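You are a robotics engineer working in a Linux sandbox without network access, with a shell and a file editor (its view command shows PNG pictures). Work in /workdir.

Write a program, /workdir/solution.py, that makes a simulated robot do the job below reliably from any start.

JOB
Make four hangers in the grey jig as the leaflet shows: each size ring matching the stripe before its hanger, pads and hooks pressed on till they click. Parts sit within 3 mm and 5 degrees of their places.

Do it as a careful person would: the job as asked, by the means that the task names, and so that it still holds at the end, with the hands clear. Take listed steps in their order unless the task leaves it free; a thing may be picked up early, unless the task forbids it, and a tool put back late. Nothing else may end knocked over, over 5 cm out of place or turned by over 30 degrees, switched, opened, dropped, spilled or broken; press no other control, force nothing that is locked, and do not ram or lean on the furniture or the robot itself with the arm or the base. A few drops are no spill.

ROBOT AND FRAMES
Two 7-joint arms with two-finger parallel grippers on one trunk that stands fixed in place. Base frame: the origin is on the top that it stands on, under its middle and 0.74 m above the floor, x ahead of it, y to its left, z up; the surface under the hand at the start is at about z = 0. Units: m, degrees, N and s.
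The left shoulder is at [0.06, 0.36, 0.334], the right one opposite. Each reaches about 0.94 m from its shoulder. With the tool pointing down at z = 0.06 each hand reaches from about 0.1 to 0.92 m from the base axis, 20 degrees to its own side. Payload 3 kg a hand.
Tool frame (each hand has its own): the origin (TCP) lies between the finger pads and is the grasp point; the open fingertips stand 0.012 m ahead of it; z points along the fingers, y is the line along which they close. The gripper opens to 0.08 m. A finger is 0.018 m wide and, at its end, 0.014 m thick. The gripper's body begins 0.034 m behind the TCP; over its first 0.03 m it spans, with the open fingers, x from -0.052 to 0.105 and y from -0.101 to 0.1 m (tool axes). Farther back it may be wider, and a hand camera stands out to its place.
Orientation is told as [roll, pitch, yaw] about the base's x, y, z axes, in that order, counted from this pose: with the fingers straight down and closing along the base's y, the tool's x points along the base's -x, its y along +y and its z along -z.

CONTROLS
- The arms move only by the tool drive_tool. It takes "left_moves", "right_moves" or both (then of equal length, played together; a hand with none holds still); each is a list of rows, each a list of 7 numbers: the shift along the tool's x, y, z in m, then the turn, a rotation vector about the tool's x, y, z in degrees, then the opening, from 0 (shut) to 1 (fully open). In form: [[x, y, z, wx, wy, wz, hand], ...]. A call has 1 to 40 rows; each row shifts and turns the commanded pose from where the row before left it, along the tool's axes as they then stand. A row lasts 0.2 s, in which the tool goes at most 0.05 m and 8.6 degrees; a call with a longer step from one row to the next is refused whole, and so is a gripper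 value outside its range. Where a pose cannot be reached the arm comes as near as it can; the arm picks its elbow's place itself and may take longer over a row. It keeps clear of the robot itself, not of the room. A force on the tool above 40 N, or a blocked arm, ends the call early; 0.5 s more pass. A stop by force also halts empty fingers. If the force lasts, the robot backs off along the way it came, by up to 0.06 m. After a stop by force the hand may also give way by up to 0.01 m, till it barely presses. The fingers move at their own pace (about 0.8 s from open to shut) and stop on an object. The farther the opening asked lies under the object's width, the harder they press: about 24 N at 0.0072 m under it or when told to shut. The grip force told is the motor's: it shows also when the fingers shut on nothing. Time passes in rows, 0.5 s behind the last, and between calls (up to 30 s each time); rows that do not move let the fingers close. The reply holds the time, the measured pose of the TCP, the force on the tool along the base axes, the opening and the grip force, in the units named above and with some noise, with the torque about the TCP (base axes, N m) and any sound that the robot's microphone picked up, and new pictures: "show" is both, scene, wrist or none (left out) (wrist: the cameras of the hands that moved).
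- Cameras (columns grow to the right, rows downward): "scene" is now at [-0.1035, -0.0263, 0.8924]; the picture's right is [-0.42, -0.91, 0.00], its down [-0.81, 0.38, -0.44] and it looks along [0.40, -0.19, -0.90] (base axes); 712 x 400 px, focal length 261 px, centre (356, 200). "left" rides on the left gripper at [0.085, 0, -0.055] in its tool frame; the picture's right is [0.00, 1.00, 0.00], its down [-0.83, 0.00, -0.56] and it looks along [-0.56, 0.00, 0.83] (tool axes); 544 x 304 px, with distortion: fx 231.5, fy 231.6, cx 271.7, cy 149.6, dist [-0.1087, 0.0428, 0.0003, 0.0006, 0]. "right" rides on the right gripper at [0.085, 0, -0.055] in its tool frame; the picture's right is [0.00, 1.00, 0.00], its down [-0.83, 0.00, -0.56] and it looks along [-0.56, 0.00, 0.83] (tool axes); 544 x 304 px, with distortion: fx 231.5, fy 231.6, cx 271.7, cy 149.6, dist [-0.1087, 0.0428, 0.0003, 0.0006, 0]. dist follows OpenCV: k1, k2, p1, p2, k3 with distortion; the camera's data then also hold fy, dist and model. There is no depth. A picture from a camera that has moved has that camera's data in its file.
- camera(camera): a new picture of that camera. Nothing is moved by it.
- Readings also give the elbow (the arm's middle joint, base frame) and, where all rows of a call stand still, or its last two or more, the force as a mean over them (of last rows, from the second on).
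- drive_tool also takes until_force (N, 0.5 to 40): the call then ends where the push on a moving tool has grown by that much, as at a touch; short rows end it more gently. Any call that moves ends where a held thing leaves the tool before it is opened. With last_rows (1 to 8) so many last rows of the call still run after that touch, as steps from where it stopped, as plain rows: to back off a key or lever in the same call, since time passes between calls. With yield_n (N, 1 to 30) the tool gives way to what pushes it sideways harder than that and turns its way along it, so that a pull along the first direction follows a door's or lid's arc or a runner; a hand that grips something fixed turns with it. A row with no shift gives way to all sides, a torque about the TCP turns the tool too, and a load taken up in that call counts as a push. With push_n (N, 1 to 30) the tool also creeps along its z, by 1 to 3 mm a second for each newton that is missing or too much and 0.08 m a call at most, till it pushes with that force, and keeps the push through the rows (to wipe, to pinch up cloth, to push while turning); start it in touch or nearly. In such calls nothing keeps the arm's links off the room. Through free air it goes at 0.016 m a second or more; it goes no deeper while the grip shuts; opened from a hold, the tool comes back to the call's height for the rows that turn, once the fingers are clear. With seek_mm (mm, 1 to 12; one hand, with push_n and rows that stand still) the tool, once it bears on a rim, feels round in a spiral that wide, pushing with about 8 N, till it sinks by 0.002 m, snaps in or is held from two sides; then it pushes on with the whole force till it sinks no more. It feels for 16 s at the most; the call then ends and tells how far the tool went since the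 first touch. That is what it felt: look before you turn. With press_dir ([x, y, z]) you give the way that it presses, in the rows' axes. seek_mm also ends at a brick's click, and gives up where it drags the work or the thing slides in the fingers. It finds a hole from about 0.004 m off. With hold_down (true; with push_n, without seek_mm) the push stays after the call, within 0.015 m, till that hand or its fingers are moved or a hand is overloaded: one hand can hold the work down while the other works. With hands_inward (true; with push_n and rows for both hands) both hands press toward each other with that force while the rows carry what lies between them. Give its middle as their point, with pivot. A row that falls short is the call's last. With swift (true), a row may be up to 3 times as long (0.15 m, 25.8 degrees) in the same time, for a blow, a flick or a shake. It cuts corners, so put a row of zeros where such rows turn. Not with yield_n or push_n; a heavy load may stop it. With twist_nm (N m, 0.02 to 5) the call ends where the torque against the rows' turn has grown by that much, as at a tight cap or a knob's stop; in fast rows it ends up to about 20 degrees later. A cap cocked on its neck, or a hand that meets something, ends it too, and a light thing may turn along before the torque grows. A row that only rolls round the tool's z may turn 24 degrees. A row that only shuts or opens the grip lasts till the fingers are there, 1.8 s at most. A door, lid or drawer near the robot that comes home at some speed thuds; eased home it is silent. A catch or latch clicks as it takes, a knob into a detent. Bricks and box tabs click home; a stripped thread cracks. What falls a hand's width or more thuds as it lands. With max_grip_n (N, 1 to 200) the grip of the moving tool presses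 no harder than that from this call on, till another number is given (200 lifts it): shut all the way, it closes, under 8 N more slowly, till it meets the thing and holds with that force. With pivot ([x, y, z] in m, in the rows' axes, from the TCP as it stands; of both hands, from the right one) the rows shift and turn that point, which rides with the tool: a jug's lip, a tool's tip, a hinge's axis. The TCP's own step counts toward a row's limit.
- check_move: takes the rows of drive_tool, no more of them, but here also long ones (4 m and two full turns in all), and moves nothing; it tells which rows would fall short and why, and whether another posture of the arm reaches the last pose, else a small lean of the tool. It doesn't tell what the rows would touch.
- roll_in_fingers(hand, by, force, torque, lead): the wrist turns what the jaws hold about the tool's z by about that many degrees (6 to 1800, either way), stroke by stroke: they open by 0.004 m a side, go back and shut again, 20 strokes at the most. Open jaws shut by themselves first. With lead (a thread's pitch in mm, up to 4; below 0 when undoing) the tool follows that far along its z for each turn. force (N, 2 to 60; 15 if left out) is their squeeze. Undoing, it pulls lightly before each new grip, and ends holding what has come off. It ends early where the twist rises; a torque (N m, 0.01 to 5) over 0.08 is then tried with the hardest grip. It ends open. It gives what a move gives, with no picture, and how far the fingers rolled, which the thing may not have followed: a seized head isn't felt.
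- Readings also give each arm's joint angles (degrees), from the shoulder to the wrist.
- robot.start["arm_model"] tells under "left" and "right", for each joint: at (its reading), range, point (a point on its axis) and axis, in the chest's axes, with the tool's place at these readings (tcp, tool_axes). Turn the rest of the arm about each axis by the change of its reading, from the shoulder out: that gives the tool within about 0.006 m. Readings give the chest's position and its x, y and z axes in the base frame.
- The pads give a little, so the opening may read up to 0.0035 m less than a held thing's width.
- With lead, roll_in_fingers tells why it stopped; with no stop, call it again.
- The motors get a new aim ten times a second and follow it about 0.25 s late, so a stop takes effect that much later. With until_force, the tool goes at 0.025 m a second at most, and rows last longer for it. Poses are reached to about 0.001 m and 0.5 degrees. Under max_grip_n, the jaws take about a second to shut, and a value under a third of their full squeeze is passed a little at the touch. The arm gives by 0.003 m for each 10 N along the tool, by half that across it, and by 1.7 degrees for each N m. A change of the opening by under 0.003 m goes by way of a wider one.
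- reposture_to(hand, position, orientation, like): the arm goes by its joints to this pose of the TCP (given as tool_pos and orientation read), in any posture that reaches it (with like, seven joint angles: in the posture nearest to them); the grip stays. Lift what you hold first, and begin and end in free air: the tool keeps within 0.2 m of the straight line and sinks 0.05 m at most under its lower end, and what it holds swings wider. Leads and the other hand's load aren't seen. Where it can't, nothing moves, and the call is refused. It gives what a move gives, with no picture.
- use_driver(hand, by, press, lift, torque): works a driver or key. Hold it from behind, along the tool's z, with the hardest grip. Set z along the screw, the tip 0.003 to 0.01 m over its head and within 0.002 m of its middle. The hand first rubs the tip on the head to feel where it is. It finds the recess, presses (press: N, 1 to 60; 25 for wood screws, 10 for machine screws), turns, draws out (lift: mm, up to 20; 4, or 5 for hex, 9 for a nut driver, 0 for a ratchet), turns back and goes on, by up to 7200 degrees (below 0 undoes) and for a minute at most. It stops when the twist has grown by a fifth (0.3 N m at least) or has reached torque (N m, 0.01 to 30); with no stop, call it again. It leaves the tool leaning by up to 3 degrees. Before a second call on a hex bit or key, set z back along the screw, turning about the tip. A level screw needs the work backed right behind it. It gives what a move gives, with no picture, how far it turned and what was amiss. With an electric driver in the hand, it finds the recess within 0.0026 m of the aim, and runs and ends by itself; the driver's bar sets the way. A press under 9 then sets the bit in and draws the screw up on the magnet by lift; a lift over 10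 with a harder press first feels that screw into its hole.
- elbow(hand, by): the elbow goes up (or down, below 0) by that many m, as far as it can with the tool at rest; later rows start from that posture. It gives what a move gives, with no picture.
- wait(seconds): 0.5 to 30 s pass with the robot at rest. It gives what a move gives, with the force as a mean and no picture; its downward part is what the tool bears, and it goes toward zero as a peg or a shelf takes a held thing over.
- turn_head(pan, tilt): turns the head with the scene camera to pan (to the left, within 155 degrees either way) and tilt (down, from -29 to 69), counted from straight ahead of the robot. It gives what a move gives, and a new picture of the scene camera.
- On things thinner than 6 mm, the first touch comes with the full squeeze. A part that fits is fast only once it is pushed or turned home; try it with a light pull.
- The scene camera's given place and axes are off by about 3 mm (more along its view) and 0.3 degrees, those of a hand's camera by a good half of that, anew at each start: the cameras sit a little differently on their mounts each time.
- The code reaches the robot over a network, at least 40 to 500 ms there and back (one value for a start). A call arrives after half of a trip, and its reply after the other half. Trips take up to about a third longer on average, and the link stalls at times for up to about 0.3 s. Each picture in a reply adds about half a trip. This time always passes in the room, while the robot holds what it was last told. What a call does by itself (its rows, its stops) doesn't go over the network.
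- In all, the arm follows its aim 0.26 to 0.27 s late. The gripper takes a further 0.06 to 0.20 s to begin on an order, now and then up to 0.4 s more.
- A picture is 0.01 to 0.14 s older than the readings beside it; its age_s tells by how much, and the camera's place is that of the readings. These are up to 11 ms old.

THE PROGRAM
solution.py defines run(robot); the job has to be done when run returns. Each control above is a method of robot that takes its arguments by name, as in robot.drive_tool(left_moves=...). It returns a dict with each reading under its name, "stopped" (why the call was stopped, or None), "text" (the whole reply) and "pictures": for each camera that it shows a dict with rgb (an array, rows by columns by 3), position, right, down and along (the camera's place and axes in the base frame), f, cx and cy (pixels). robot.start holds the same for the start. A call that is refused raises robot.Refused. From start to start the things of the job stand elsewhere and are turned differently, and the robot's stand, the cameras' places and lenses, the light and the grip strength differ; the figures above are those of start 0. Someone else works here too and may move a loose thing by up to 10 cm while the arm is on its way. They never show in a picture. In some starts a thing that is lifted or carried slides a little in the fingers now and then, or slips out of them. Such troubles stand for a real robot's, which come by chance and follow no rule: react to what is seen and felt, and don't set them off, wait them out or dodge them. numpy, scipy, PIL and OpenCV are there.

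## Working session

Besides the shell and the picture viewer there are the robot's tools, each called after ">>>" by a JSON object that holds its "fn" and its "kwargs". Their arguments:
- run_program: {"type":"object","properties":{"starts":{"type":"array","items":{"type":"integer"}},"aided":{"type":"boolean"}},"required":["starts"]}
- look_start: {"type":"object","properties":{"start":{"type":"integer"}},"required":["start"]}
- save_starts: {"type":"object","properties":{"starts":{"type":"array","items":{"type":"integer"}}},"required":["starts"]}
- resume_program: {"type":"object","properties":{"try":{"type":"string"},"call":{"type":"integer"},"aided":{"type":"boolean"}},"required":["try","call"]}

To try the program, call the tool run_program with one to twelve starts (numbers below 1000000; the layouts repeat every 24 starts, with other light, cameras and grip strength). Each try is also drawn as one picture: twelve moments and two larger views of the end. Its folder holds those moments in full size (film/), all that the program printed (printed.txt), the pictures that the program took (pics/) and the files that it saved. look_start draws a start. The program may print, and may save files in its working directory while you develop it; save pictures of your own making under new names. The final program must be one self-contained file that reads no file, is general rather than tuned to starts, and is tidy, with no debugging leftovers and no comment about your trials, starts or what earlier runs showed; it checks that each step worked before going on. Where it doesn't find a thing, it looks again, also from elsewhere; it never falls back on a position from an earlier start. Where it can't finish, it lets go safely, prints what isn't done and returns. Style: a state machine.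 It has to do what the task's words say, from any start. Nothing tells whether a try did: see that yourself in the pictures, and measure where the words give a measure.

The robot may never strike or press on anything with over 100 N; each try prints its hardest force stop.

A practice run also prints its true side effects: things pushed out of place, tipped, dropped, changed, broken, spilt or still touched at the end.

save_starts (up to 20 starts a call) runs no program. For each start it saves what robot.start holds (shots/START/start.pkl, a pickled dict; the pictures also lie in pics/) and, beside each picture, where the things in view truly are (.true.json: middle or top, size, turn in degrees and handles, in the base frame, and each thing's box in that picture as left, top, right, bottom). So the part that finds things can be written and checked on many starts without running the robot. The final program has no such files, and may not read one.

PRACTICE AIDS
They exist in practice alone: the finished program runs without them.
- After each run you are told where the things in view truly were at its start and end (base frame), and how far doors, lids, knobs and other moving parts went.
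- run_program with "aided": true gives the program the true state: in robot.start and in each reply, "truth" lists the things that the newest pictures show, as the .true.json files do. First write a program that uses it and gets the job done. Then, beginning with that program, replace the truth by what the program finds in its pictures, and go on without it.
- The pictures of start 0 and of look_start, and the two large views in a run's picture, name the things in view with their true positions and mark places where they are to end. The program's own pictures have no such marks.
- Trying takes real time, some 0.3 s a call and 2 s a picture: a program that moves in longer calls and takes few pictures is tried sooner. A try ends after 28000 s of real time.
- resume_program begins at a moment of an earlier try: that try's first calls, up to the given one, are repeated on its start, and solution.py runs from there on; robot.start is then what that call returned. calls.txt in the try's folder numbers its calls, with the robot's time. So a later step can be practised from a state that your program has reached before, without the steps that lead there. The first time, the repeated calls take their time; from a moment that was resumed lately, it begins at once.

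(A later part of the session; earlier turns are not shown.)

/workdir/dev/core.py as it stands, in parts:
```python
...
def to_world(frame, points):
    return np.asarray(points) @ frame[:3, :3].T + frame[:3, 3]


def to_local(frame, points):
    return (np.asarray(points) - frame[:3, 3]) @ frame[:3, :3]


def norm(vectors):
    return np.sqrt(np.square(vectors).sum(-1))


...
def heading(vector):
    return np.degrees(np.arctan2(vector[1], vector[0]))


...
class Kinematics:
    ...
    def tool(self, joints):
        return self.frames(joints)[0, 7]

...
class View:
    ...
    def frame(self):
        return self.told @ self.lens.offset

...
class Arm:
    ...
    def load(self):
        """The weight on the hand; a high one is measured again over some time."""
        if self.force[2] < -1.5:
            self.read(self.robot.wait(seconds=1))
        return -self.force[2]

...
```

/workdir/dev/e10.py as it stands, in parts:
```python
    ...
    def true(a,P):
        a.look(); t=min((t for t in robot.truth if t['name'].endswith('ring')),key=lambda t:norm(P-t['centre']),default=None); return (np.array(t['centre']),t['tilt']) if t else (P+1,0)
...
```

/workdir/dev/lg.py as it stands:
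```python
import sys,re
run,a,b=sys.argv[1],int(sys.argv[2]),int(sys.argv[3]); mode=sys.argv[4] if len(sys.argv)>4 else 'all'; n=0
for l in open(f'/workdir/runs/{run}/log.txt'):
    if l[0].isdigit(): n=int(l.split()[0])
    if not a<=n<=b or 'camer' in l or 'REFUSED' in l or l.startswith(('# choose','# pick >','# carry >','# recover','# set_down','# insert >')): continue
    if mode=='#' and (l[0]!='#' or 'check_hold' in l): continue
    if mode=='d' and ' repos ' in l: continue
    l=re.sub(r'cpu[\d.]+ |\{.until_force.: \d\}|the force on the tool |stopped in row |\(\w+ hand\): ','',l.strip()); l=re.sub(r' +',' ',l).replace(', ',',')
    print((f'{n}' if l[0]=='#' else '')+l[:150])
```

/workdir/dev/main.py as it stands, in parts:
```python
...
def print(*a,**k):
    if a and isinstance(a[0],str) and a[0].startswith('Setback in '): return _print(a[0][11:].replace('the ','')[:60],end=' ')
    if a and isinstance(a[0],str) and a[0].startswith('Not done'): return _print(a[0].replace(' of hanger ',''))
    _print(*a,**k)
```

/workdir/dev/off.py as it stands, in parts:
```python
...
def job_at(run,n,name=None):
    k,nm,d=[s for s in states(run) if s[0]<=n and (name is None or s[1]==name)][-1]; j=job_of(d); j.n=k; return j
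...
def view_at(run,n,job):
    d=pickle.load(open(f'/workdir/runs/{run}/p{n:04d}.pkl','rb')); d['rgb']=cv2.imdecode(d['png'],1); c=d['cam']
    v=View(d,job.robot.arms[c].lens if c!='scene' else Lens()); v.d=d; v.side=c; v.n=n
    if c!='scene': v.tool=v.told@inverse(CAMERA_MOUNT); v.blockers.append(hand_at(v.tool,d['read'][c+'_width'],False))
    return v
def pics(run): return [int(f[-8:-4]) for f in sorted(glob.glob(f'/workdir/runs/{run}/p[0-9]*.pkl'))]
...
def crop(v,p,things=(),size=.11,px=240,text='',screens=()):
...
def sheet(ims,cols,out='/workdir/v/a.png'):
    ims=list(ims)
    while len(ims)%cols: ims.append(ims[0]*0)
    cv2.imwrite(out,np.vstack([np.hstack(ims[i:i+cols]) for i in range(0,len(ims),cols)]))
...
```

View /workdir/runs/033_start65/film.png

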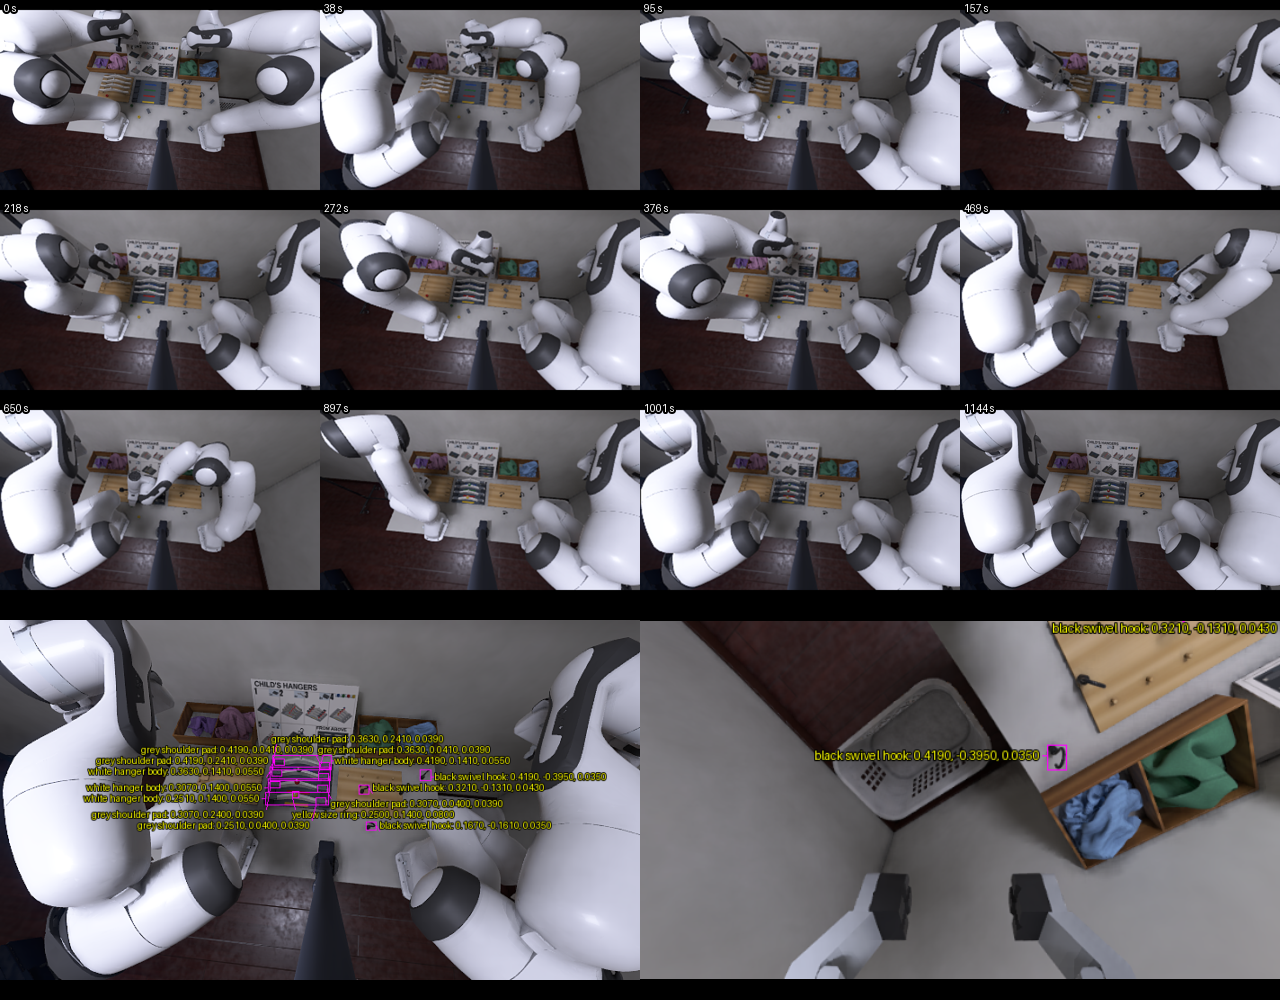

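```bash
cd /workdir && cat src/c_shapes.py; grep -n "class Shape" -A62 src/b_geom.py
```

```text
# ------------------------------------------------------------------------- the kit, the station and the hand (mm)

def mirrored(outlines):
    return [[(side * x, z) for x, z in outline] for outline in outlines for side in (-1, 1)]


BODY_OUTLINES = [[(0, 34), (30, 30), (30, 56), (14, 62), (0, 62)],
                 [(30, 30), (60, 15), (60, 42.4), (40, 52.2), (30, 56)],
                 [(60, 15), (78.5, 8), (78.5, 33), (60, 42.4)],
                 [(78.5, 8), (100, 0), (121.5, 0), (121.5, 28), (78.5, 28)],
                 [(121.5, 0), (128, 0), (130, 4), (130, 20), (126, 30), (122, 32), (121.5, 28)]]
HOOK_WIRE = [(0, 21), (0, 27.2), (14.2, 40.8), (16.9, 48.5), (15.8, 56.1), (11.3, 62.8), (4.8, 66.5), (-2.7, 67),
             (-9.5, 64.3), (-14.7, 58.8), (-17, 51.4), (-16, 44.3)]
PAD_TOP = np.vstack([box((-20, 20), (-10.3, 10.3), (10,)), box((-20, 20), (-10, 10), (17,))])
RIB_PITCH = 6
RING_RIM = lathe([(11, 0), (11, 12), (4.6, 0), (4.6, 12)], 24).reshape(4, 24, 3)

SHAPES = {
    "body": Shape([slab(outline, 6) for outline in mirrored(BODY_OUTLINES)]
                  + [lathe([(4, 61), (4, 85), (3.4, 86)], 12)], 4),
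    "pad": Shape([PAD_TOP] + [box((-20, 20), (7.3 * side, 10.3 * side), (0, 10)) for side in (-1, 1)], 2.5),
    "ring": Shape([RING_RIM[:, np.arange(k, k + 3) % 24].reshape(-1, 3) for k in range(0, 24, 2)], 2.5),
    "hook": Shape([lathe([(7.8, 0), (7.8, 17), (4, 22)], 16)] + wire(HOOK_WIRE, 2.7), 2.5),
}
PART_BALLS = {
    "body": np.array([(x, 0, 50 - 0.33 * abs(x), 24) for x in range(-120, 121, 24)] + [(0, 0, 74, 14)]) * MM,
    "pad": np.array([(-10, 0, 9, 17), (10, 0, 9, 17)]) * MM,
    "ring": np.array([(0, 0, 6, 13)]) * MM,
    "hook": np.array([(0, 0, 12, 15), (0, 0, 50, 22)]) * MM,
}

# Places on a body. A hook in its place lies in the body's plane, its tip to the left as on the leaflet.
PAD_SEATS = [pose((x, 0, 0.018)) for x in (-0.1, 0.1)]
RING_SEAT = pose((0, 0, 0.062))
HOOK_SEAT = pose((0, 0, 0.074))
ACROSS = turn(Z, -90)

# The jig's frame lies on the table under its middle; x runs from each stripe to its slot.
SLOT_X = (np.arange(4) - 1.5) * 0.056
STRIPE_X = SLOT_X - 0.016
STRIPE_Z = 0.0124
STRIPES = Shape([box((-7, 7), (-50, 50), (-0.1, 0)) + (x, 0, STRIPE_Z) for x in STRIPE_X], 5)
JIG_SLOTS = [pose((x, 0, 0.012), ACROSS) for x in SLOT_X]
JIG_BLOCKS = [(-104, -90.5), (-77.5, -34.5), (-21.5, 21.5), (34.5, 77.5), (90.5, 104)]
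JIG = Shape([box((-108, 108), (-140, 140), (0, 12))]
            + [box(xs, (95 * side, 131 * side), (12, 22)) for xs in JIG_BLOCKS for side in (-1, 1)]
            + [box((-104, 104), (131 * side, 139 * side), (12, 22)) for side in (-1, 1)], 8)

BOARD_TOP = 0.008
RACK_SLOTS = [pose((x, 0, BOARD_TOP), ACROSS) for x in (-0.043, 0.001, 0.045, 0.089)]
RACK_BLOCKS = [(-63, -51), (-36, -7), (8, 37), (52, 81), (96, 109)]
RACK = Shape([box((-125, 125), (-140, 140), (0, 8))]
             + [box(xs, (95 * side, 132 * side), (8, 16)) for xs in RACK_BLOCKS for side in (-1, 1)]
             + [box((-63, 109), (132 * side, 138 * side), (8, 16)) for side in (-1, 1)], 8)
BOARD = Shape([box((-110, 110), (-140, 140), (0, 8))]
              + [lathe([(6, 8), (6, 20)], 8) + (0.068, y, 0) for y in (-0.102, -0.034, 0.034, 0.102)], 8)

# The table top and the room round it, in the jig's frame.
TABLE_SPAN = np.array([(-0.385, -0.6), (0.16, 0.6)])
TABLE = Shape([box((-900, 900), (-1300, 1300), (-200, 0))], 500)
CLUTTER = Shape([box((-385, 165), (-600, 600), (0, 90))], 500)
LEAFLET = Shape([slab([(158, 0), (307, 262), (370, 262), (370, 0)], 235)], 10)
BOXES = Shape([box((160, 365), (237 * side, 602 * side), (0, 60)) for side in (-1, 1)], 8)
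CLOTHES = Shape([slab([(172, 60), (221, 125), (360, 125), (360, 60)], 172) + (0, 0.42 * side, 0)
                 for side in (-1, 1)], 12)
WALLS = Shape([box((360, 600), (-1300, 1300), (0, 1500)), box((-900, 600), (-1300, -1150), (0, 1500))], 500)
SHELF = Shape([slab([(115, 715), (370, 585), (370, 1300), (115, 1300)], 1300)], 500)
RAIL = Shape([box((30, 125), (615, 1300), (0, 850))], 500)

# The robot's fixed parts: the head's post, and an arm's column. Round its arms it insists on extra room.
POST = Shape([lathe([(52, 0), (52, 48), (40, 72)], 12), box((-110, 82), (-26, 26), (68, 116))]
             + wire([(-20, 100), (-150, 950)], 32), 8)
COLUMN = Shape([np.vstack([lathe([(74, 0), (74, 25), (60, 140)], 12), box((-155, -30), (-90, 90), (0, 25))]),
                lathe([(58, 140), (58, 333)], 12)], 10)
COLUMN_FOOT = Shape([lathe([(97, 0), (97, 160)], 48)], 20)
KEEP_OUT = Shape([lathe([(106, 45), (106, 333)], 32)], 40)
SELF_ROOM = 0.024

FINGERTIP = box((-9, 9), (0,), (12,))
PALM = [np.vstack([box((-15, 15), (-98, 98), (-34,)), box((-22, 22), (-104, 104), (-48, -125))]),
        box((-31, 31), (-50, 50), (-105, -50)),
        box((-53, -31), (-20, 20), (-84, -48)),
        slab([(75, -64), (95, -51), (109, -71), (89, -85)], 14),
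        slab([(30, -100), (30, -89), (82, -70), (85, -80)], 8),
        lathe([(46, -180), (46, -105)], 10)]


@lru_cache(maxsize=None)
def hand_shape(opening_mm, with_palm=True):
    half = opening_mm / 2
    fingers = []
    for side in (-1, 1):
        fingers.append(box((-9, 9), (side * half, side * (half + 14)), (-6, 12)))
        fingers.append(np.vstack([box((-9, 9), (side * (half + 8), side * (half + 14)), (-6,)),
                                  box((-11, 11), (side * (half + 8), side * (half + 27)), (-22, -34))]))
    return Shape(fingers + (PALM if with_palm else []), 6)


def hand_at(frame, opening, with_palm=True):
    return Thing("hand", hand_shape(round(opening / MM), with_palm), frame)


# The hand camera's place and axes (right, down, along) in the tool's frame.
CAMERA_MOUNT = pose((0.0851, 0, -0.0556), np.column_stack([Y, turn(Y, -34.2) @ -X, turn(Y, -34.2) @ Z]))


94:class Shape:
95-    """A union of convex pieces, with points along their edges for fitting and for clearance checks."""
96-
97-    def __init__(self, pieces, spacing):
98-        self.pieces = pieces
99-        hulls = [ConvexHull(piece) for piece in pieces]
100-        planes = [np.unique(hull.equations.round(7), axis=0) for hull in hulls]
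101-        self.planes = np.vstack(planes)
102-        self.first_plane = np.cumsum([0] + [len(p) for p in planes[:-1]])
103-        samples = np.array([sample for hull in hulls for sample in self._edge_samples(hull, spacing * MM)])
104-        self.edge, stretch, self.face_a, self.face_b = self._without_seams(samples).transpose(1, 0, 2)
105-        self.tangent, self.length = unit(stretch), norm(stretch)
106-        self.corners = np.vstack(pieces)
107-        points = np.vstack([self.corners, samples[:, 0]])
108-        points = points[self.distance(points) > -0.5 * MM]
109-        self.points = points[np.unique(np.round(points / (0.5 * spacing * MM)), axis=0, return_index=True)[1]]
110-        self.middle = (self.corners.min(0) + self.corners.max(0)) / 2
111-        self.half = self.corners.max(0) - self.middle
112-        self.radius = norm(self.corners - self.middle).max()
113-
114-    @staticmethod
115-    def _edge_samples(hull, spacing):
116-        normals = hull.equations[:, :3]
117-        for i, neighbours in enumerate(hull.neighbors):
118-            for corner, j in enumerate(neighbours):
119-                if j > i and normals[i] @ normals[j] < 0.9999:
120-                    start, end = hull.points[np.delete(hull.simplices[i], corner)]
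121-                    count = max(1, round(norm(end - start) / spacing))
122-                    for part in (np.arange(count) + 0.5) / count:
123-                        yield start + part * (end - start), (end - start) / count, normals[i], normals[j]
124-
125-    def _without_seams(self, samples):
126-        """Keeps edges between two open faces. Where two pieces meet at an angle, their open faces make one edge."""
127-        place, _, face_a, face_b = samples.transpose(1, 0, 2)
128-        open_a, open_b = (self.distance(place - 0.5 * MM * unit(np.cross(np.cross(face, other), face)) + 0.1 * MM * face) > 0
129-                          for face, other in ((face_a, face_b), (face_b, face_a)))
130-        halves = samples[open_a != open_b]
131-        halves[:, 2] = np.where(open_a[:, None], face_a, face_b)[open_a != open_b]
132-        i, j = np.nonzero(np.triu(norm(halves[:, None, 0] - halves[:, 0]) < 1e-6, 1))
133-        joined = np.concatenate([halves[i, :3], halves[j, 2:3]], axis=1)
134-        return np.vstack([samples[open_a & open_b], joined[norm(joined[:, 2] - joined[:, 3]) > 0.01]])
135-
136-    def distance(self, points):
137-        """A lower bound of the distance of points in the shape's own frame; negative inside."""
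138-        heights = points @ self.planes[:, :3].T + self.planes[:, 3]
139-        return np.maximum.reduceat(heights, self.first_plane, axis=-1).min(-1)
140-
141-    def entry(self, eye, points):
142-        """How far along each line from the eye to a point it enters the shape (1 is at the point), and by which plane."""
143-        height = self.planes[:, :3] @ eye + self.planes[:, 3]
144-        slope = (points - eye) @ self.planes[:, :3].T + 1e-12
145-        crossing = -height / slope
146-        entering = np.where(slope < 0, crossing, -np.inf)
147-        enter = np.maximum.reduceat(entering, self.first_plane, axis=1)
148-        leave = np.minimum.reduceat(np.where(slope > 0, crossing, np.inf), self.first_plane, axis=1)
149-        first = np.where((enter < leave) & (leave > 0), enter, np.inf).min(1)
150-        return first, (entering == first[:, None]).argmax(1)
151-
152-
153-@dataclass(eq=False)
154-class Thing:
155-    """A shape at a pose. The margin is the room that the robot leaves round it."""
156-    kind: str
```

```bash
cd /workdir/dev && export OMP_NUM_THREADS=1 OPENBLAS_NUM_THREADS=1; cat > q16.py <<'E'
from off import *
run='033_start65'; j=job_at(run,467)
ims=[]
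for n in pics(run):
    if 446<n<476:
        v=view_at(run,n,j)
        if to_local(v.frame,np.array([.1,.42,.01]))[2]>.05: ims.append(crop(v,(.1,.42,.01),[j.world.mounts[1]],size=.25,px=330,text=str(n)))
sheet(ims[:8],4)
E
python q16.py; for r in ../runs/031_start*; do echo $r; grep -n -B3 "TROUBLE" $r/log.txt | cut -c1-170 | grep -v camer | head -20; done
```

```text
../runs/031_start30
150-142 check l         
151-143 drive l {'until_force': 4} 211.8 [0.332, -0.3713, 0.103] [-0.1, 3.1, 0.3] [0.9, -1.6, -0.2] 0.0117 stopped in row 20 (left hand): the force on the tool changed by
152-144 drive l {'until_force': 3} 213.0 [0.3316, -0.3716, 0.1026] [0.1, 3.1, 0.7] [-0.8, -1.9, 0.6] 0.0117 stopped in row 3 (left hand): the force on the tool changed by
153:# TROUBLE carry the left hand met something body[ 0.338 -0.36   0.162] yaw-0 tilt9 c0.67 TRUE d[   8.4  604.9 -111. ] yaw-90 tilt0
--
161-148 check l         
162-149 drive l {'until_force': 4} 224.8 [0.3318, -0.3704, 0.1013] [-0.3, 3.1, 0.8] [-0.8, -2.4, -0.6] 0.0117 stopped in row 20 (left hand): the force on the tool changed
163-150 drive l {'until_force': 3} 226.0 [0.3319, -0.3702, 0.1005] [-0.3, 3.2, 0.6] [0.4, -0.4, -0.3] 0.0117 stopped in row 2 (left hand): the force on the tool changed b
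164:# TROUBLE carry the left hand met something body[ 0.338 -0.36   0.163] yaw-0 tilt9 c0.67 TRUE d[   7.6  604.6 -111.7] yaw-90 tilt0
--
172-154 check l         
173-155 drive l {'until_force': 4} 237.5 [0.3323, -0.3694, 0.1003] [-0.3, 3.2, 0.2] [-0.1, -0.4, -0.8] 0.0117 stopped in row 20 (left hand): the force on the tool changed
174-156 drive l {'until_force': 3} 238.7 [0.3312, -0.3707, 0.0998] [-0.4, 3.2, 0.7] [-1.6, -2.1, -0.7] 0.0117 stopped in row 2 (left hand): the force on the tool changed 
175:# TROUBLE carry the left hand met something body[ 0.339 -0.359  0.163] yaw-0 tilt9 c0.67 TRUE d[   7.4  604.3 -111.7] yaw-90 tilt0
--
222-189 check r         
223-190 drive r {'until_force': 4} 302.7 [0.2992, 0.3066, 0.1258] [-0.3, -8.2, 149.6] [-0.2, 0.6, 0.0] 0.0115 stopped in row 14 (right hand): the force on the tool change
224-191 drive r {'until_force': 3} 303.9 [0.2996, 0.3068, 0.125] [0.2, -8.1, 149.7] [0.7, 0.2, -0.8] 0.0115 stopped in row 2 (right hand): the force on the tool changed b
225:# TROUBLE carry the right hand met something body[0.293 0.344 0.162] yaw-30 tilt16 c0.48 TRUE d[   7.9  -99.2 -111.2] yaw-90 tilt0
--
../runs/031_start47
69-61 check r         
70-62 drive r {'until_force': 4} 116.6 [0.2359, 0.1744, 0.1075] [0.0, -3.2, 150.2] [0.3, -0.1, -0.5] 0.0112 stopped in row 13 (right hand): the force on the tool changed 
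71-63 drive r {'until_force': 3} 117.6 [0.2352, 0.1748, 0.1071] [-0.1, -3.2, 150.2] [0.7, -1.1, -0.9] 0.0112 stopped in row 2 (right hand): the force on the tool changed 
72:# TROUBLE carry the right hand met something body[0.201 0.164 0.147] yaw-30 tilt9 c0.70 TRUE d[  2.   -0.8 -14.3] yaw-30 tilt11
--
80-67 check r         
81-68 drive r {'until_force': 4} 127.8 [0.2019, 0.1369, 0.139] [-0.4, 1.6, 130.5] [-0.1, -1.6, 0.4] 0.0112 stopped in row 15 (right hand): the force on the tool changed b
82-69 drive r {'until_force': 3} 128.8 [0.2009, 0.1383, 0.1382] [0.4, 1.4, 131.0] [-1.4, -1.0, -0.9] 0.0116 stopped in row 2 (right hand): the force on the tool changed b
83:# TROUBLE carry the right hand met something body[0.181 0.132 0.161] yaw-50 tilt16 c0.70 TRUE d[ 21.7  30.5 -28.1] yaw-30 tilt11
--
91-73 check r         
92-74 drive r {'until_force': 4} 138.6 [0.2026, 0.1372, 0.1385] [-0.4, 1.5, 130.4] [0.5, 0.0, 0.1] 0.0114 stopped in row 15 (right hand): the force on the tool changed by
93-75 drive r {'until_force': 3} 139.6 [0.2027, 0.1376, 0.1386] [-0.3, 1.5, 130.5] [0.7, -1.3, -0.6] 0.0114 stopped in row 2 (right hand): the force on the tool changed b
94:# TROUBLE carry the right hand met something body[0.181 0.133 0.161] yaw-50 tilt16 c0.70 TRUE d[ 22.   29.9 -28. ] yaw-30 tilt11
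```

View /workdir/v/a.png

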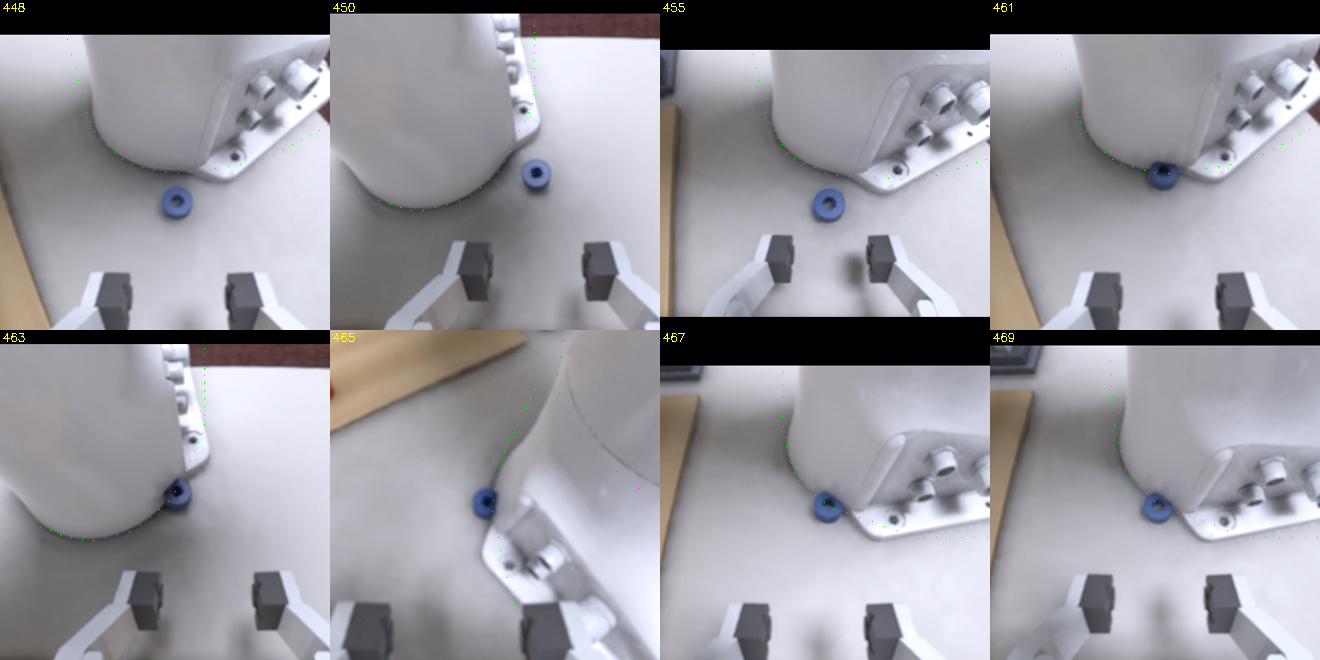

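```bash
cd /workdir/dev && export OMP_NUM_THREADS=1 OPENBLAS_NUM_THREADS=1; cat > q17.py <<'E'
from off import *
from dataclasses import replace
from scipy.optimize import least_squares
D=[]
for run,ns in(('031_start30',(144,150,156,191)),('031_start47',(63,69,75))):
    for n in ns:
        j=job_at(run,n,'recover'); a=j.arm; b=replace(j.part,frame=a.tool@a.hold)
        c=min(j.world.keep_outs,key=lambda k:norm(k.frame[:3,3]-b.middle)).frame[:3,3]
        P=to_world(b.frame,b.shape.points)-c; r=norm(P[:,:2]); k=r<r.min()+.004
        print(run,n,'r',round(r.min()*1e3,1),'dir',round(heading(P[r.argmin()])),'z',(P[k,2].min()*1e3).round(),(P[k,2].max()*1e3).round(),'w',a.width,a.held_width,a.force)
        D.append(P)
import re
for f in sorted(glob.glob('/workdir/shots/*/pics/000_scene.true.json'))[:0]: pass
best={}
for run in [os.path.basename(r) for r in glob.glob('/workdir/runs/0[23]*')]:
    ps=pics(run)
    for n in ps[::3]:
        d=pickle.load(open(f'/workdir/runs/{run}/p{n:04d}.pkl','rb'))
        for t in d['truth'] or []:
            c=np.array(t['centre']); o=c[:2]-(.06,.36*np.sign(c[1]))
            if c[2]<.04 and norm(o)<.125: best[(int(run.split('start')[1])%24,t['name'].split()[-1],round(norm(o)*1e3/2)*2,round(heading(np.r_[o,0])/5)*5)]=run
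print(sorted(best))
E
python q17.py
```

```text
031_start30 144 r 96.0 dir -5 z 43.0 71.0 w 0.0117 0.0116 [-0.8, -1.9, 0.6]
031_start30 150 r 96.1 dir -4 z 41.0 70.0 w 0.0117 0.0116 [0.4, -0.4, -0.3]
031_start30 156 r 95.5 dir -4 z 41.0 69.0 w 0.0117 0.0116 [-1.6, -2.1, -0.7]
031_start30 191 r 94.0 dir 17 z 49.0 78.0 w 0.0115 0.0114 [0.7, 0.2, -0.8]
031_start47 63 r 97.4 dir -73 z 26.0 55.0 w 0.0112 0.0112 [0.7, -1.1, -0.9]
031_start47 69 r 97.8 dir -69 z 47.0 73.0 w 0.0116 0.0112 [-1.4, -1.0, -0.9]
031_start47 75 r 98.5 dir -67 z 47.0 73.0 w 0.0114 0.0112 [0.7, -1.3, -0.6]
[(4, 'pad', 116, -40), (4, 'pad', 120, -35), (5, 'ring', 108, -115), (5, 'ring', 120, 15), (6, 'pad', 94, 10), (6, 'pad', 98, 5), (6, 'pad', 110, 10), (6, 'ring', 108, 20), (7, 'ring', 114, 20), (10, 'pad', 124, 25), (11, 'ring', 110, 80), (12, 'hook', 120, -5), (13, 'ring', 118, 60), (17, 'ring', 78, 60), (17, 'ring', 102, 60), (19, 'pad', 118, 0), (20, 'ring', 100, -25), (20, 'ring', 120, -20), (20, 'ring', 122, -20), (21, 'pad', 120, 5), (21, 'ring', 116, 10), (23, 'ring', 112, -75)]
```

```bash
cd /workdir/dev && export OMP_NUM_THREADS=1 OPENBLAS_NUM_THREADS=1; python lg.py 033_start70 495 1100 '#' | grep -v "lift > carry" | cut -c1-170; python lg.py 033_start70 700 717 d
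```

```text
501# inspect > plan yellowring[0.263 0.514 0.006] yaw102 tilt0 c0.65 TRUE d[-0.2 0.1 -0. ] yaw94 tilt0
501# plan > pick yellowring[0.263 0.514 0.006] yaw102 tilt0 c0.65 left w22 open38 roughFalse lean[12,12] -> ring of hanger 4 [0.252 0.04 0.074]
506# TROUBLE pick the left arm cannot reach down yellowring[0.263 0.514 0.006] yaw102 tilt0 c0.65 TRUE d[-0.2 0.1 -0. ] yaw94 tilt0
515# inspect > plan yellowring[0.263 0.514 0.006] yaw104 tilt0 c0.63 TRUE d[-0.4 -0. -0. ] yaw94 tilt0
515# plan > pick yellowring[0.263 0.514 0.006] yaw104 tilt0 c0.63 left w22 open38 roughFalse lean[12,12] -> ring of hanger 4 [0.252 0.04 0.074]
518# TROUBLE pick the left arm cannot reach down yellowring[0.263 0.514 0.006] yaw104 tilt0 c0.63 TRUE d[-0.4 -0. -0. ] yaw94 tilt0
525# inspect > plan bluering[0.363 0.545 0.006] yaw130 tilt0 c0.71 TRUE d[-0.4 -0.8 -0. ] yaw53 tilt0
525# plan > pick bluering[0.363 0.545 0.006] yaw130 tilt0 c0.71 left w22 open38 roughFalse lean[0,0] -> ring of hanger 1 [0.42 0.04 0.074]
545# release > choose bluering[0.42 0.04 0.08] yaw120 tilt0 c0.71 TRUE d[ 0.3 -1.1 -0. ] yaw43 tilt0
552# inspect > plan redring[0.488 0.403 0.011] yaw-97 tilt92 c0.52 TRUE d[-1.3 -0.5 -1.1] yaw84 tilt90
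552# plan > pick redring[0.488 0.403 0.011] yaw-97 tilt92 c0.52 left w24 open40 roughTrue lean[24,50] -> STAGE [0.343 0.411 0.012]
573# release > choose redring[0.341 0.41 0.014] yaw-56 tilt0 c0.52 TRUE d[-77.8 103.9 -8. ] yaw94 tilt0
577# inspect > plan redring[0.342 0.411 0.014] yaw-57 tilt0 c0.74 TRUE d[-0.8 -1. 0. ] yaw111 tilt180
577# plan > pick redring[0.342 0.411 0.014] yaw-57 tilt0 c0.74 left w22 open38 roughFalse lean[12,12] -> ring of hanger 3 [0.308 0.04 0.074]
580# TROUBLE pick the left arm cannot reach down redring[0.342 0.411 0.014] yaw-57 tilt0 c0.74 TRUE d[-0.8 -1. 0. ] yaw111 tilt180
586# inspect > plan redring[0.342 0.411 0.014] yaw-25 tilt0 c0.61 TRUE d[-0.9 -0.6 0. ] yaw111 tilt180
586# plan > pick redring[0.342 0.411 0.014] yaw-25 tilt0 c0.61 left w22 open38 roughFalse lean[12,12] -> ring of hanger 3 [0.308 0.04 0.074]
608# release > choose redring[0.308 0.04 0.08 ] yaw-60 tilt0 c0.61 TRUE d[-0.7 -1.1 -0. ] yaw78 tilt180
615# inspect > plan yellowring[0.263 0.514 0.006] yaw-86 tilt0 c0.68 TRUE d[-0.3 -0. -0. ] yaw94 tilt0
615# plan > pick yellowring[0.263 0.514 0.006] yaw-86 tilt0 c0.68 left w22 open38 roughFalse lean[12,12] -> ring of hanger 4 [0.252 0.04 0.074]
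618# TROUBLE pick the left arm cannot reach down yellowring[0.263 0.514 0.006] yaw-86 tilt0 c0.68 TRUE d[-0.3 -0. -0. ] yaw94 tilt0
627# inspect > plan yellowring[0.263 0.515 0.006] yaw-113 tilt180 c0.76 TRUE d[-0.3 -0.7 -0. ] yaw94 tilt0
627# plan > pick yellowring[0.263 0.515 0.006] yaw-113 tilt180 c0.76 left w22 open38 roughFalse lean[12,12] -> ring of hanger 4 [0.252 0.04 0.074]
630# TROUBLE pick the left arm cannot reach down yellowring[0.263 0.515 0.006] yaw-113 tilt180 c0.76 TRUE d[-0.3 -0.7 -0. ] yaw94 tilt0
641# inspect > plan yellowring[0.263 0.515 0.006] yaw156 tilt0 c0.75 TRUE d[-0.1 -0.6 -0. ] yaw94 tilt0
641# plan > pick yellowring[0.263 0.515 0.006] yaw156 tilt0 c0.75 left w22 open38 roughFalse lean[0,0] -> ring of hanger 4 [0.252 0.04 0.074]
664# release > choose yellowring[0.252 0.04 0.08 ] yaw180 tilt0 c0.75 TRUE d[-0.7 -1.1 -0. ] yaw118 tilt0
672# inspect > plan hook[ 0.182 -0.326 0.006] yaw-92 tilt96 c0.66 TRUE d[-1.3 0.7 -0. ] yaw-92 tilt96
672# plan > inspect hook[ 0.204 -0.312 0.036] yaw175 tilt17 c0.45
680# inspect > plan hook[ 0.204 -0.312 0.036] yaw176 tilt17 c0.39 TRUE d[-23.1 -13.5 -30.3] yaw-92 tilt96
680# plan > pick hook[ 0.204 -0.312 0.036] yaw176 tilt17 c0.39 left w5 open21 roughFalse lean[25,40] -> hook of hanger 1 [0.42 0.04 0.086]
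715# TROUBLE insert the hook slipped out of the fingers hook[0.424 0.042 0.131] yaw-90 tilt0 c0.39 TRUE d[ 60.4 -331.2 -96.3] yaw78 tilt0
725# TROUBLE inspect no hook is to be seen where it was hook[0.42 0.04 0.121] yaw-90 tilt0 c0.39 TRUE d[ 64.3 -329.2 -85.8] yaw78 tilt0
763# search > choose hook[0.42 0.04 0.121] yaw-90 tilt0 c0.39 missing [('hook','')]
770# inspect > plan hook[ 0.182 -0.326 0.006] yaw-92 tilt96 c0.71 TRUE d[-1.4 0.8 -0. ] yaw-92 tilt96
770# plan > pick hook[ 0.182 -0.326 0.006] yaw-92 tilt96 c0.71 left w16 open32 roughFalse lean[24,33] -> STAGE [ 0.345 -0.234 0.016]
786# TROUBLE pick the left hand met something hook[ 0.182 -0.326 0.006] yaw-92 tilt96 c0.71 TRUE d[-1.4 1.8 -0. ] yaw-89 tilt96
793# inspect > plan hook[ 0.281 -0.398 0.043] yaw-24 tilt0 c0.71 TRUE d[-99.8 74.3 -36.8] yaw-89 tilt96
793# plan > pick hook[ 0.281 -0.398 0.043] yaw-24 tilt0 c0.71 right w5 open21 roughFalse lean[31,31] -> hook of hanger 1 [0.42 0.04 0.086]
820# check_jig > [<<run_path>.View object at 0x7f283c256c10>,<<run_path>.View object at 0x7f283c134370>,<<run_path>.View object at 0x7f283c137750>] hook[
820# release > choose hook[0.42 0.04 0.121] yaw-90 tilt0 c0.71 TRUE d[ 64.4 -329.3 -85.8] yaw78 tilt0
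825# inspect > plan hook[ 0.484 -0.29 0.035] yaw78 tilt0 c0.57 TRUE d[-0.2 0.7 0.2] yaw78 tilt0
825# plan > pick hook[ 0.484 -0.29 0.035] yaw78 tilt0 c0.57 left w16 open32 roughFalse lean[31,31] -> hook of hanger 4 [0.252 0.04 0.086]
834# TROUBLE pick the left hand met something hook[ 0.484 -0.29 0.035] yaw78 tilt0 c0.57 TRUE d[-0.2 0.7 0.2] yaw78 tilt0
841# inspect > plan hook[ 0.485 -0.29 0.035] yaw79 tilt0 c0.62 TRUE d[-0.5 0.9 0.2] yaw78 tilt0
841# plan > pick hook[ 0.485 -0.29 0.035] yaw79 tilt0 c0.62 right w16 open32 roughFalse lean[24,24] -> hook of hanger 4 [0.252 0.04 0.086]
860# release > choose hook[0.252 0.04 0.121] yaw-90 tilt0 c0.62 TRUE d[-1.6 0.7 35.2] yaw-91 tilt0
867# inspect > plan hook[ 0.182 -0.325 0.006] yaw-89 tilt96 c0.68 TRUE d[-1.3 0.5 -0. ] yaw-89 tilt96
867# plan > pick hook[ 0.182 -0.325 0.006] yaw-89 tilt96 c0.68 right w16 open32 roughFalse lean[44,50] -> STAGE [ 0.345 -0.234 0.016]
883# release > choose hook[ 0.321 -0.21 0.014] yaw-135 tilt96 c0.68 TRUE d[-140. -114.3 -8. ] yaw-89 tilt96
928# search > choose hook[ 0.321 -0.21 0.014] yaw-135 tilt96 c0.68 missing [('hook','')]
934# inspect > plan hook[ 0.32 -0.209 0.014] yaw-134 tilt96 c0.65 TRUE d[-0.3 0.7 -0. ] yaw-134 tilt96
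934# plan > pick hook[ 0.32 -0.209 0.014] yaw-134 tilt96 c0.65 right w16 open32 roughFalse lean[52,36] -> STAGE [ 0.325 -0.21 0.009]
953# release > choose hook[ 0.321 -0.21 0.043] yaw-90 tilt0 c0.65 TRUE d[ -1.1 1.7 -28.8] yaw-134 tilt96
959# inspect > plan hook[ 0.327 -0.21 0.043] yaw-88 tilt0 c0.71 TRUE d[-0.6 0.4 0.2] yaw-88 tilt0
959# plan > pick hook[ 0.327 -0.21 0.043] yaw-88 tilt0 c0.71 left w5 open21 roughFalse lean[12,12] -> hook of hanger 2 [0.364 0.04 0.086]
980# release > choose hook[0.364 0.04 0.121] yaw-90 tilt0 c0.71 TRUE d[-0.6 1.7 35.2] yaw-90 tilt1
1018# search > choose hook[0.364 0.04 0.121] yaw-90 tilt0 c0.71 missing [('hook','')]
1057# search > choose hook[0.364 0.04 0.121] yaw-90 tilt0 c0.71 missing [('hook','')]
1096# search > choose hook[0.364 0.04 0.121] yaw-90 tilt0 c0.71 missing [('hook','')]
1097# finish > None hook[0.364 0.04 0.121] yaw-90 tilt0 c0.71
700 drive l 1416.5 [0.4205,0.0408,0.159] [-0.4,-33.6,-89.4] [0.5,0.3,0.3] 0.0055 6 changed by as much as was asked; the commanded pose now li
701 drive l {'seek_mm': 4,'push_n': 10} 1433.9 [0.4215,0.0414,0.1574] [-0.4,-33.9,-89.6] [0.9,-0.6,6.4] 0.0055 {'the left tool went since the first to
702 drive l 1435.5 [0.4204,0.0419,0.1747] [-0.3,-33.4,-89.6] [-0.3,0.2,-1.1] 0.0055
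703# check_hold > None hook[0.42 0.042 0.15 ] yaw-90 tilt0 c0.39 TRUE d[ 63.6 -330.7 -114.9] yaw78 tilt0
704 drive l 1437.3 [0.4199,0.038,0.1642] [1.0,-27.7,-90.3] [0.5,-0.5,0.1] 0.0055
705 drive l 1439.5 [0.4204,0.0374,0.1575] [1.6,-27.7,-90.5] [-0.2,-0.3,-0.1] 0.0055 7 changed by as much as was asked; the commanded pose now li
706 drive l {'seek_mm': 5,'push_n': 10} 1456.6 [0.416,0.0365,0.1544] [1.8,-27.8,-90.6] [1.0,-2.4,9.3] 0.0051 {'the left tool went since the first touc
707 drive l 1458.2 [0.4144,0.0374,0.1715] [1.8,-27.7,-90.6] [-1.0,0.0,0.1] 0.0051
708# check_hold > None hook[0.414 0.037 0.147] yaw-90 tilt0 c0.39 TRUE d[ 69.6 -325.6 -112.2] yaw78 tilt0
709 drive l 1460.8 [0.419,0.0438,0.1647] [-2.3,-24.0,-88.8] [1.2,-0.3,-0.5] 0.0051
710 drive l 1463.2 [0.4211,0.0447,0.1541] [-2.8,-23.9,-88.6] [-0.1,0.9,1.4] 0.0051 8 changed by as much as was asked; the commanded pose now li
711 drive l {'seek_mm': 5,'push_n': 10} 1471.4 [0.4244,0.0437,0.1494] [-2.6,-24.2,-88.8] [-1.1,-0.9,0.2] 0.0002 3 the held thing left the tool; the co
712 drive l {'push_n': 15} 1473.8 [0.4259,0.0431,0.144] [-2.4,-24.4,-88.9] [0.2,-1.9,13.7] 0.0002
713 drive l {'push_n': 19} 1476.1 [0.4266,0.0431,0.1439] [-2.4,-24.4,-88.9] [0.4,-2.2,19.8] 0.0002
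714 drive l {'push_n': 24} 1478.5 [0.4267,0.0429,0.1437] [-2.3,-24.4,-88.9] [-0.2,0.1,24.4] 0.0002
715 drive l 1480.1 [0.4236,0.0434,0.155] [-2.5,-24.4,-88.8] [-1.0,0.9,0.0] 0.0002
715# TROUBLE check_hold the hook slipped out of the fingers hook[0.424 0.042 0.131] yaw-90 tilt0 c0.39 TRUE d[ 60.4 -331.2 -96.3] yaw78 tilt0
715# TROUBLE insert the hook slipped out of the fingers hook[0.424 0.042 0.131] yaw-90 tilt0 c0.39 TRUE d[ 60.4 -331.2 -96.3] yaw78 tilt0
716 wait r {'seconds': 2} 1482.9 [0.2355,-0.4824,0.4383] [0.0,3.9,-35.0] [-0.1,-0.3,-0.4] 0.0381
717 drive l 1484.9 [0.421,0.0389,0.2214] [0.0,-40.2,-90.1] [0.0,0.6,-1.1] 0.0002
```

```bash
cd /workdir/dev && export OMP_NUM_THREADS=1 OPENBLAS_NUM_THREADS=1; cat > q16.py <<'E'
from off import *
run='033_start70'
ims=[]
for n in pics(run):
    if 672<n<=688:
        j=job_at(run,680); v=view_at(run,n,j)
        ims.append(crop(v,j.part.middle,[j.part],size=.13,px=250,text=str(n)))
        print(n,[(t['centre'],t['yaw'],t['tilt']) for t in v.d['truth'] if 'hook' in t['name']])
    elif 688<n<=721:
        j=job_at(run,n); v=view_at(run,n,j)
        ims.append(crop(v,v.tool[:3,3]+.02*v.tool[:3,2],[],size=.13,px=250,text=str(n)))
        print(n,[(t['centre'],t['yaw'],t['tilt']) for t in v.d['truth'] if 'hook' in t['name']])
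sheet(ims[:15],5)
E
python q16.py; python lg.py 033_start70 60 100 d | grep -v "check l\|check r"; python lg.py 033_start70 680 699 d| grep -v "check l\|check r"; grep -n "def seen_in_hand" -A32 ../src/i_parts.py
```

```text
674 [([0.484, -0.289, 0.035], 78.0, 0), ([0.181, -0.325, 0.006], -92.0, 96)]
676 [([0.484, -0.289, 0.035], 78.0, 0), ([0.181, -0.325, 0.006], -92.0, 96)]
678 [([0.484, -0.289, 0.035], 78.0, 0), ([0.181, -0.325, 0.006], -92.0, 96)]
680 [([0.484, -0.289, 0.035], 78.0, 0), ([0.181, -0.325, 0.006], -92.0, 96)]
687 [([0.484, -0.289, 0.035], 78.0, 0), ([0.181, -0.325, 0.006], -92.0, 96), ([0.199, -0.311, 0.036], 178.0, 7)]
694 [([0.484, -0.289, 0.035], 78.0, 0), ([0.181, -0.325, 0.006], -92.0, 96)]
697 [([0.484, -0.289, 0.035], 78.0, 0), ([0.181, -0.325, 0.006], -92.0, 96)]
698 [([0.484, -0.289, 0.035], 78.0, 0), ([0.181, -0.325, 0.006], -92.0, 96)]
703 [([0.484, -0.289, 0.035], 78.0, 0), ([0.181, -0.325, 0.006], -92.0, 96)]
708 [([0.484, -0.289, 0.035], 78.0, 0), ([0.181, -0.325, 0.006], -92.0, 96)]
719 [([0.484, -0.289, 0.035], 78.0, 0), ([0.181, -0.325, 0.006], -92.0, 96)]
721 [([0.484, -0.289, 0.035], 78.0, 0), ([0.181, -0.325, 0.006], -92.0, 96)]
61 drive l 127.4 [0.4204,0.0398,0.0875] [0.4,-0.1,-90.0] [0.9,0.3,0.1] 0.0115
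62 drive l 130.8 [0.4189,0.0396,0.068] [-0.1,0.0,-89.9] [0.1,-0.7,-0.1] 0.0115 12 changed by as much as was asked; the commanded pose now l
63 drive l {'max_grip_n': 200} 132.2 [0.419,0.0397,0.0679] [-0.1,0.0,-89.9] [-0.1,-0.1,0.6] 0.0276
64 drive l 134.0 [0.4195,0.041,0.1426] [-0.1,0.0,-90.3] [-0.3,0.9,0.3] 0.0276
65# release > choose body[0.42 0.04 0.055] yaw-90 tilt0 c0.60 TRUE d[-0.7 -0.1 -0. ] yaw-90 tilt0
69# inspect > plan body[0.391 0.345 0.051] yaw-90 tilt0 c0.63 TRUE d[-0.8 -0.3 0. ] yaw-90 tilt0
69# plan > pick body[0.391 0.345 0.051] yaw-90 tilt0 c0.63 left w12 open21 roughFalse lean[12,4] -> STAGE [ 0.074 -0.12 0.039]
71 drive l {'max_grip_n': 200} 147.2 [0.391,0.3953,0.1187] [0.1,-11.8,-90.1] [-0.2,-1.0,-0.3] 0.0206
73 drive l 150.5 [0.3911,0.3952,0.0759] [0.0,-12.4,-90.1] [-0.4,0.8,0.4] 0.0206
75 drive l 153.7 [0.3904,0.3951,0.0414] [0.0,-11.9,-90.1] [0.3,-0.5,-0.2] 0.0206
76 drive l {'max_grip_n': 200} 154.9 [0.3903,0.3951,0.0413] [-0.3,-11.9,-89.7] [-0.1,0.8,-0.2] 0.0117
77 drive l 157.4 [0.3906,0.3956,0.0763] [0.0,-11.8,-90.1] [-0.4,0.2,0.1] 0.0117
78 drive l 158.8 [0.3901,0.3952,0.119] [0.0,-11.8,-90.1] [0.1,-1.1,0.0] 0.0117
78# lift > carry body[0.391 0.345 0.051] yaw-90 tilt0 c0.63
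79# check_hold > None body[ 0.122 -0.097 0.162] yaw-110 tilt16 c0.63 TRUE d[ 297.2 137.3 -107.1] yaw-90 tilt0
81 drive l 167.2 [0.1395,-0.102,0.1139] [0.0,4.0,-110.0] [-0.6,-0.9,-0.4] 0.0118
81# check_hold > None body[ 0.122 -0.15 0.11 ] yaw-110 tilt16 c0.63 TRUE d[296.8 189.5 -54.6] yaw-90 tilt0
83 drive l 170.2 [0.1379,-0.1023,0.0851] [0.0,4.0,-110.0] [0.5,-0.4,0.3] 0.0117
84 drive l 173.9 [0.0872,-0.0845,0.0851] [-0.1,4.5,-109.9] [0.2,0.5,-0.3] 0.0117
85 drive l 176.1 [0.1396,-0.1014,0.0845] [0.0,4.0,-110.0] [-0.5,0.6,-0.8] 0.0117
86 drive l 178.1 [0.1389,-0.0506,0.1659] [0.0,4.0,-110.0] [-0.4,-0.4,-0.5] 0.0118
86# sweep > replan body[ 0.122 -0.15 0.11 ] yaw-110 tilt16 c0.63
86# check_hold > None body[ 0.122 -0.098 0.162] yaw-110 tilt16 c0.63 TRUE d[ 0.4 -51.9 -51.6] yaw-110 tilt16
86# replan > carry body[ 0.122 -0.098 0.162] yaw-110 tilt16 c0.63 left w12 open21 roughFalse lean[12,4] -> STAGE [ 0.227 -0.187 0.039]
87# check_hold > None body[ 0.22 -0.166 0.203] yaw-110 tilt16 c0.63 TRUE d[-98. 16. -92.8] yaw-110 tilt16
89 drive l 185.3 [0.2016,-0.137,0.1664] [0.0,4.2,-109.7] [-1.1,-0.5,-0.5] 0.0118
89# check_hold > None body[ 0.185 -0.185 0.162] yaw-110 tilt16 c0.63 TRUE d[-62.6 34.6 -51.9] yaw-110 tilt16
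91 drive l 190.5 [0.2019,-0.1368,0.086] [0.1,3.8,-110.1] [0.3,-0.7,-0.6] 0.0118
92 drive l 193.1 [0.2401,-0.1502,0.0849] [-0.1,4.2,-110.1] [0.0,0.5,0.2] 0.0118
93 drive l 195.7 [0.2021,-0.1385,0.0845] [0.0,4.1,-110.1] [-0.6,-0.4,0.0] 0.0118
94 drive l 198.0 [0.2374,-0.1178,0.2068] [0.0,3.9,-109.7] [0.0,-0.4,0.3] 0.0118
94# sweep > replan body[ 0.185 -0.185 0.162] yaw-110 tilt16 c0.63
94# check_hold > None body[ 0.22 -0.165 0.203] yaw-110 tilt16 c0.63 TRUE d[-35.3 -19.6 -40.6] yaw-110 tilt16
94# replan > carry body[ 0.22 -0.165 0.203] yaw-110 tilt16 c0.63 left w12 open21 roughFalse lean[12,12] -> body of hanger 2 [0.364 0.04 0.012]
95# check_hold > None body[0.364 0.04 0.127] yaw-90 tilt0 c0.63 TRUE d[ 55.1 -0.4 -72.1] yaw-90 tilt0
97 drive l 203.5 [0.3631,0.0893,0.0805] [0.1,-12.2,-89.7] [0.0,0.5,0.3] 0.0118
97# check_hold > None body[0.363 0.04 0.09 ] yaw-90 tilt0 c0.63 TRUE d[ 55.6 0.5 -35.5] yaw-90 tilt0
99 drive l 205.7 [0.3629,0.0903,0.0652] [-0.4,-11.8,-90.1] [-1.0,-1.2,-0.9] 0.0118
100 drive l 208.0 [0.3639,0.0897,0.055] [0.0,-11.9,-90.1] [-0.3,-0.3,-0.2] 0.0118 8 changed by as much as was asked; the commanded pose now li
680# inspect > plan hook[ 0.204 -0.312 0.036] yaw176 tilt17 c0.39 TRUE d[-23.1 -13.5 -30.3] yaw-92 tilt96
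680# plan > pick hook[ 0.204 -0.312 0.036] yaw176 tilt17 c0.39 left w5 open21 roughFalse lean[25,40] -> hook of hanger 1 [0.42 0.04 0.086]
684 drive l {'max_grip_n': 200} 1390.1 [0.2109,-0.3181,0.146] [-6.5,-23.9,-179.7] [-0.2,0.0,0.4] 0.0211
686 drive l 1394.0 [0.2106,-0.3164,0.0921] [-6.4,-23.9,179.8] [-0.1,0.4,0.1] 0.0211
688 drive l 1397.2 [0.1964,-0.3145,0.0609] [-6.5,-23.9,-179.7] [0.2,-0.7,-0.5] 0.0211
689 drive l {'max_grip_n': 200} 1398.4 [0.1965,-0.3145,0.0609] [-6.5,-23.9,-179.7] [-0.2,0.5,0.2] 0.0055
690 drive l 1400.8 [0.2108,-0.3174,0.0934] [-6.5,-23.9,-179.7] [-0.1,0.5,-0.1] 0.0055
691 drive l 1402.1 [0.211,-0.3172,0.1445] [-6.4,-23.8,179.8] [0.0,-0.7,-0.3] 0.0055
691# lift > carry hook[ 0.204 -0.312 0.036] yaw176 tilt17 c0.39
694# check_hold > None hook[0.42 0.04 0.196] yaw-90 tilt0 c0.39 TRUE d[ 64.3 -329. -161. ] yaw78 tilt0
696 drive l 1411.3 [0.4187,0.0398,0.1821] [-0.2,-40.5,-89.6] [0.2,0.3,-0.5] 0.0055
697# check_hold > None hook[0.419 0.039 0.156] yaw-90 tilt2 c0.39 TRUE d[ 64.8 -328. -121.4] yaw78 tilt0
699 drive l 1414.5 [0.4199,0.042,0.1644] [-0.4,-33.7,-89.4] [0.1,-0.1,0.4] 0.0055
250:def seen_in_hand(part, tool, view, slides):
251-    """A held part as the hand's camera shows it: it may have swung, and have slid down by one of the given lengths."""
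252-    down = unit(tool[:3, 1] * tool[2, 1] - Z)
253-    about = pose(tool[:3, 3], np.column_stack([np.cross(tool[:3, 1], down), tool[:3, 1], down]))
254-    guesses = [replace(part, frame=shifted(part.frame, slide * down)) for slide in slides]
255-    for guess in guesses:
256-        fit(guess, [view], reaches=(5, 3, 2, 1.5, 1), shift_mm=(0.5, 0.2, 0.5), turn_deg=(3, 2, 0.5), about=about)
257-    return max(guesses, key=lambda guess: edge_support(guess, [view], creases=True))
258-
259-
260-def presence(part, views, world):
261-    """How well (0 to 1) the pictures show a part just where it is meant to be."""
262-    seen, screens = replace(part), world.screens(part.middle, part)
263-    fit(seen, views, screens, reaches=(2, 1.5, 1), shift_mm=0.5, turn_deg=0.5)
264-    return edge_support(seen, views, screens, creases=True) * (norm(seen.middle - part.middle) < 0.003)
265-
266-
267-def identify(kind, colour, place, views, world):
268-    """The parts of a kind that fit the pictures best near a place."""
269-    views = best_views(place, views, world.screens(place))
270-    floors = world.floor(place + 0.012 * np.array([X, Y, -X, -Y]))
271-    parts = []
272-    for level in (True, False):
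273-        if len(views) > 1 and not any(part.certainty > 0.72 for part in parts):
274-            parts += [judge(Thing(kind, SHAPES[kind], frame, colour=colour), views, world, level)
275-                      for frame in likely_poses(kind, colour, place, views[:3], floors, level)]
276-    return parts
277-
278-
279-def stray_bodies(views, world, low, high):
280-    """The bodies that fit the pictures best in a part of the table, apart from those that are known."""
281-    known = [part for part in world.parts if part.kind == "body"]
282-    middles = [np.linspace(a, b, 2 * int((b - a) / 0.245) + 3)[1::2] for a, b in zip(low, high)]
```

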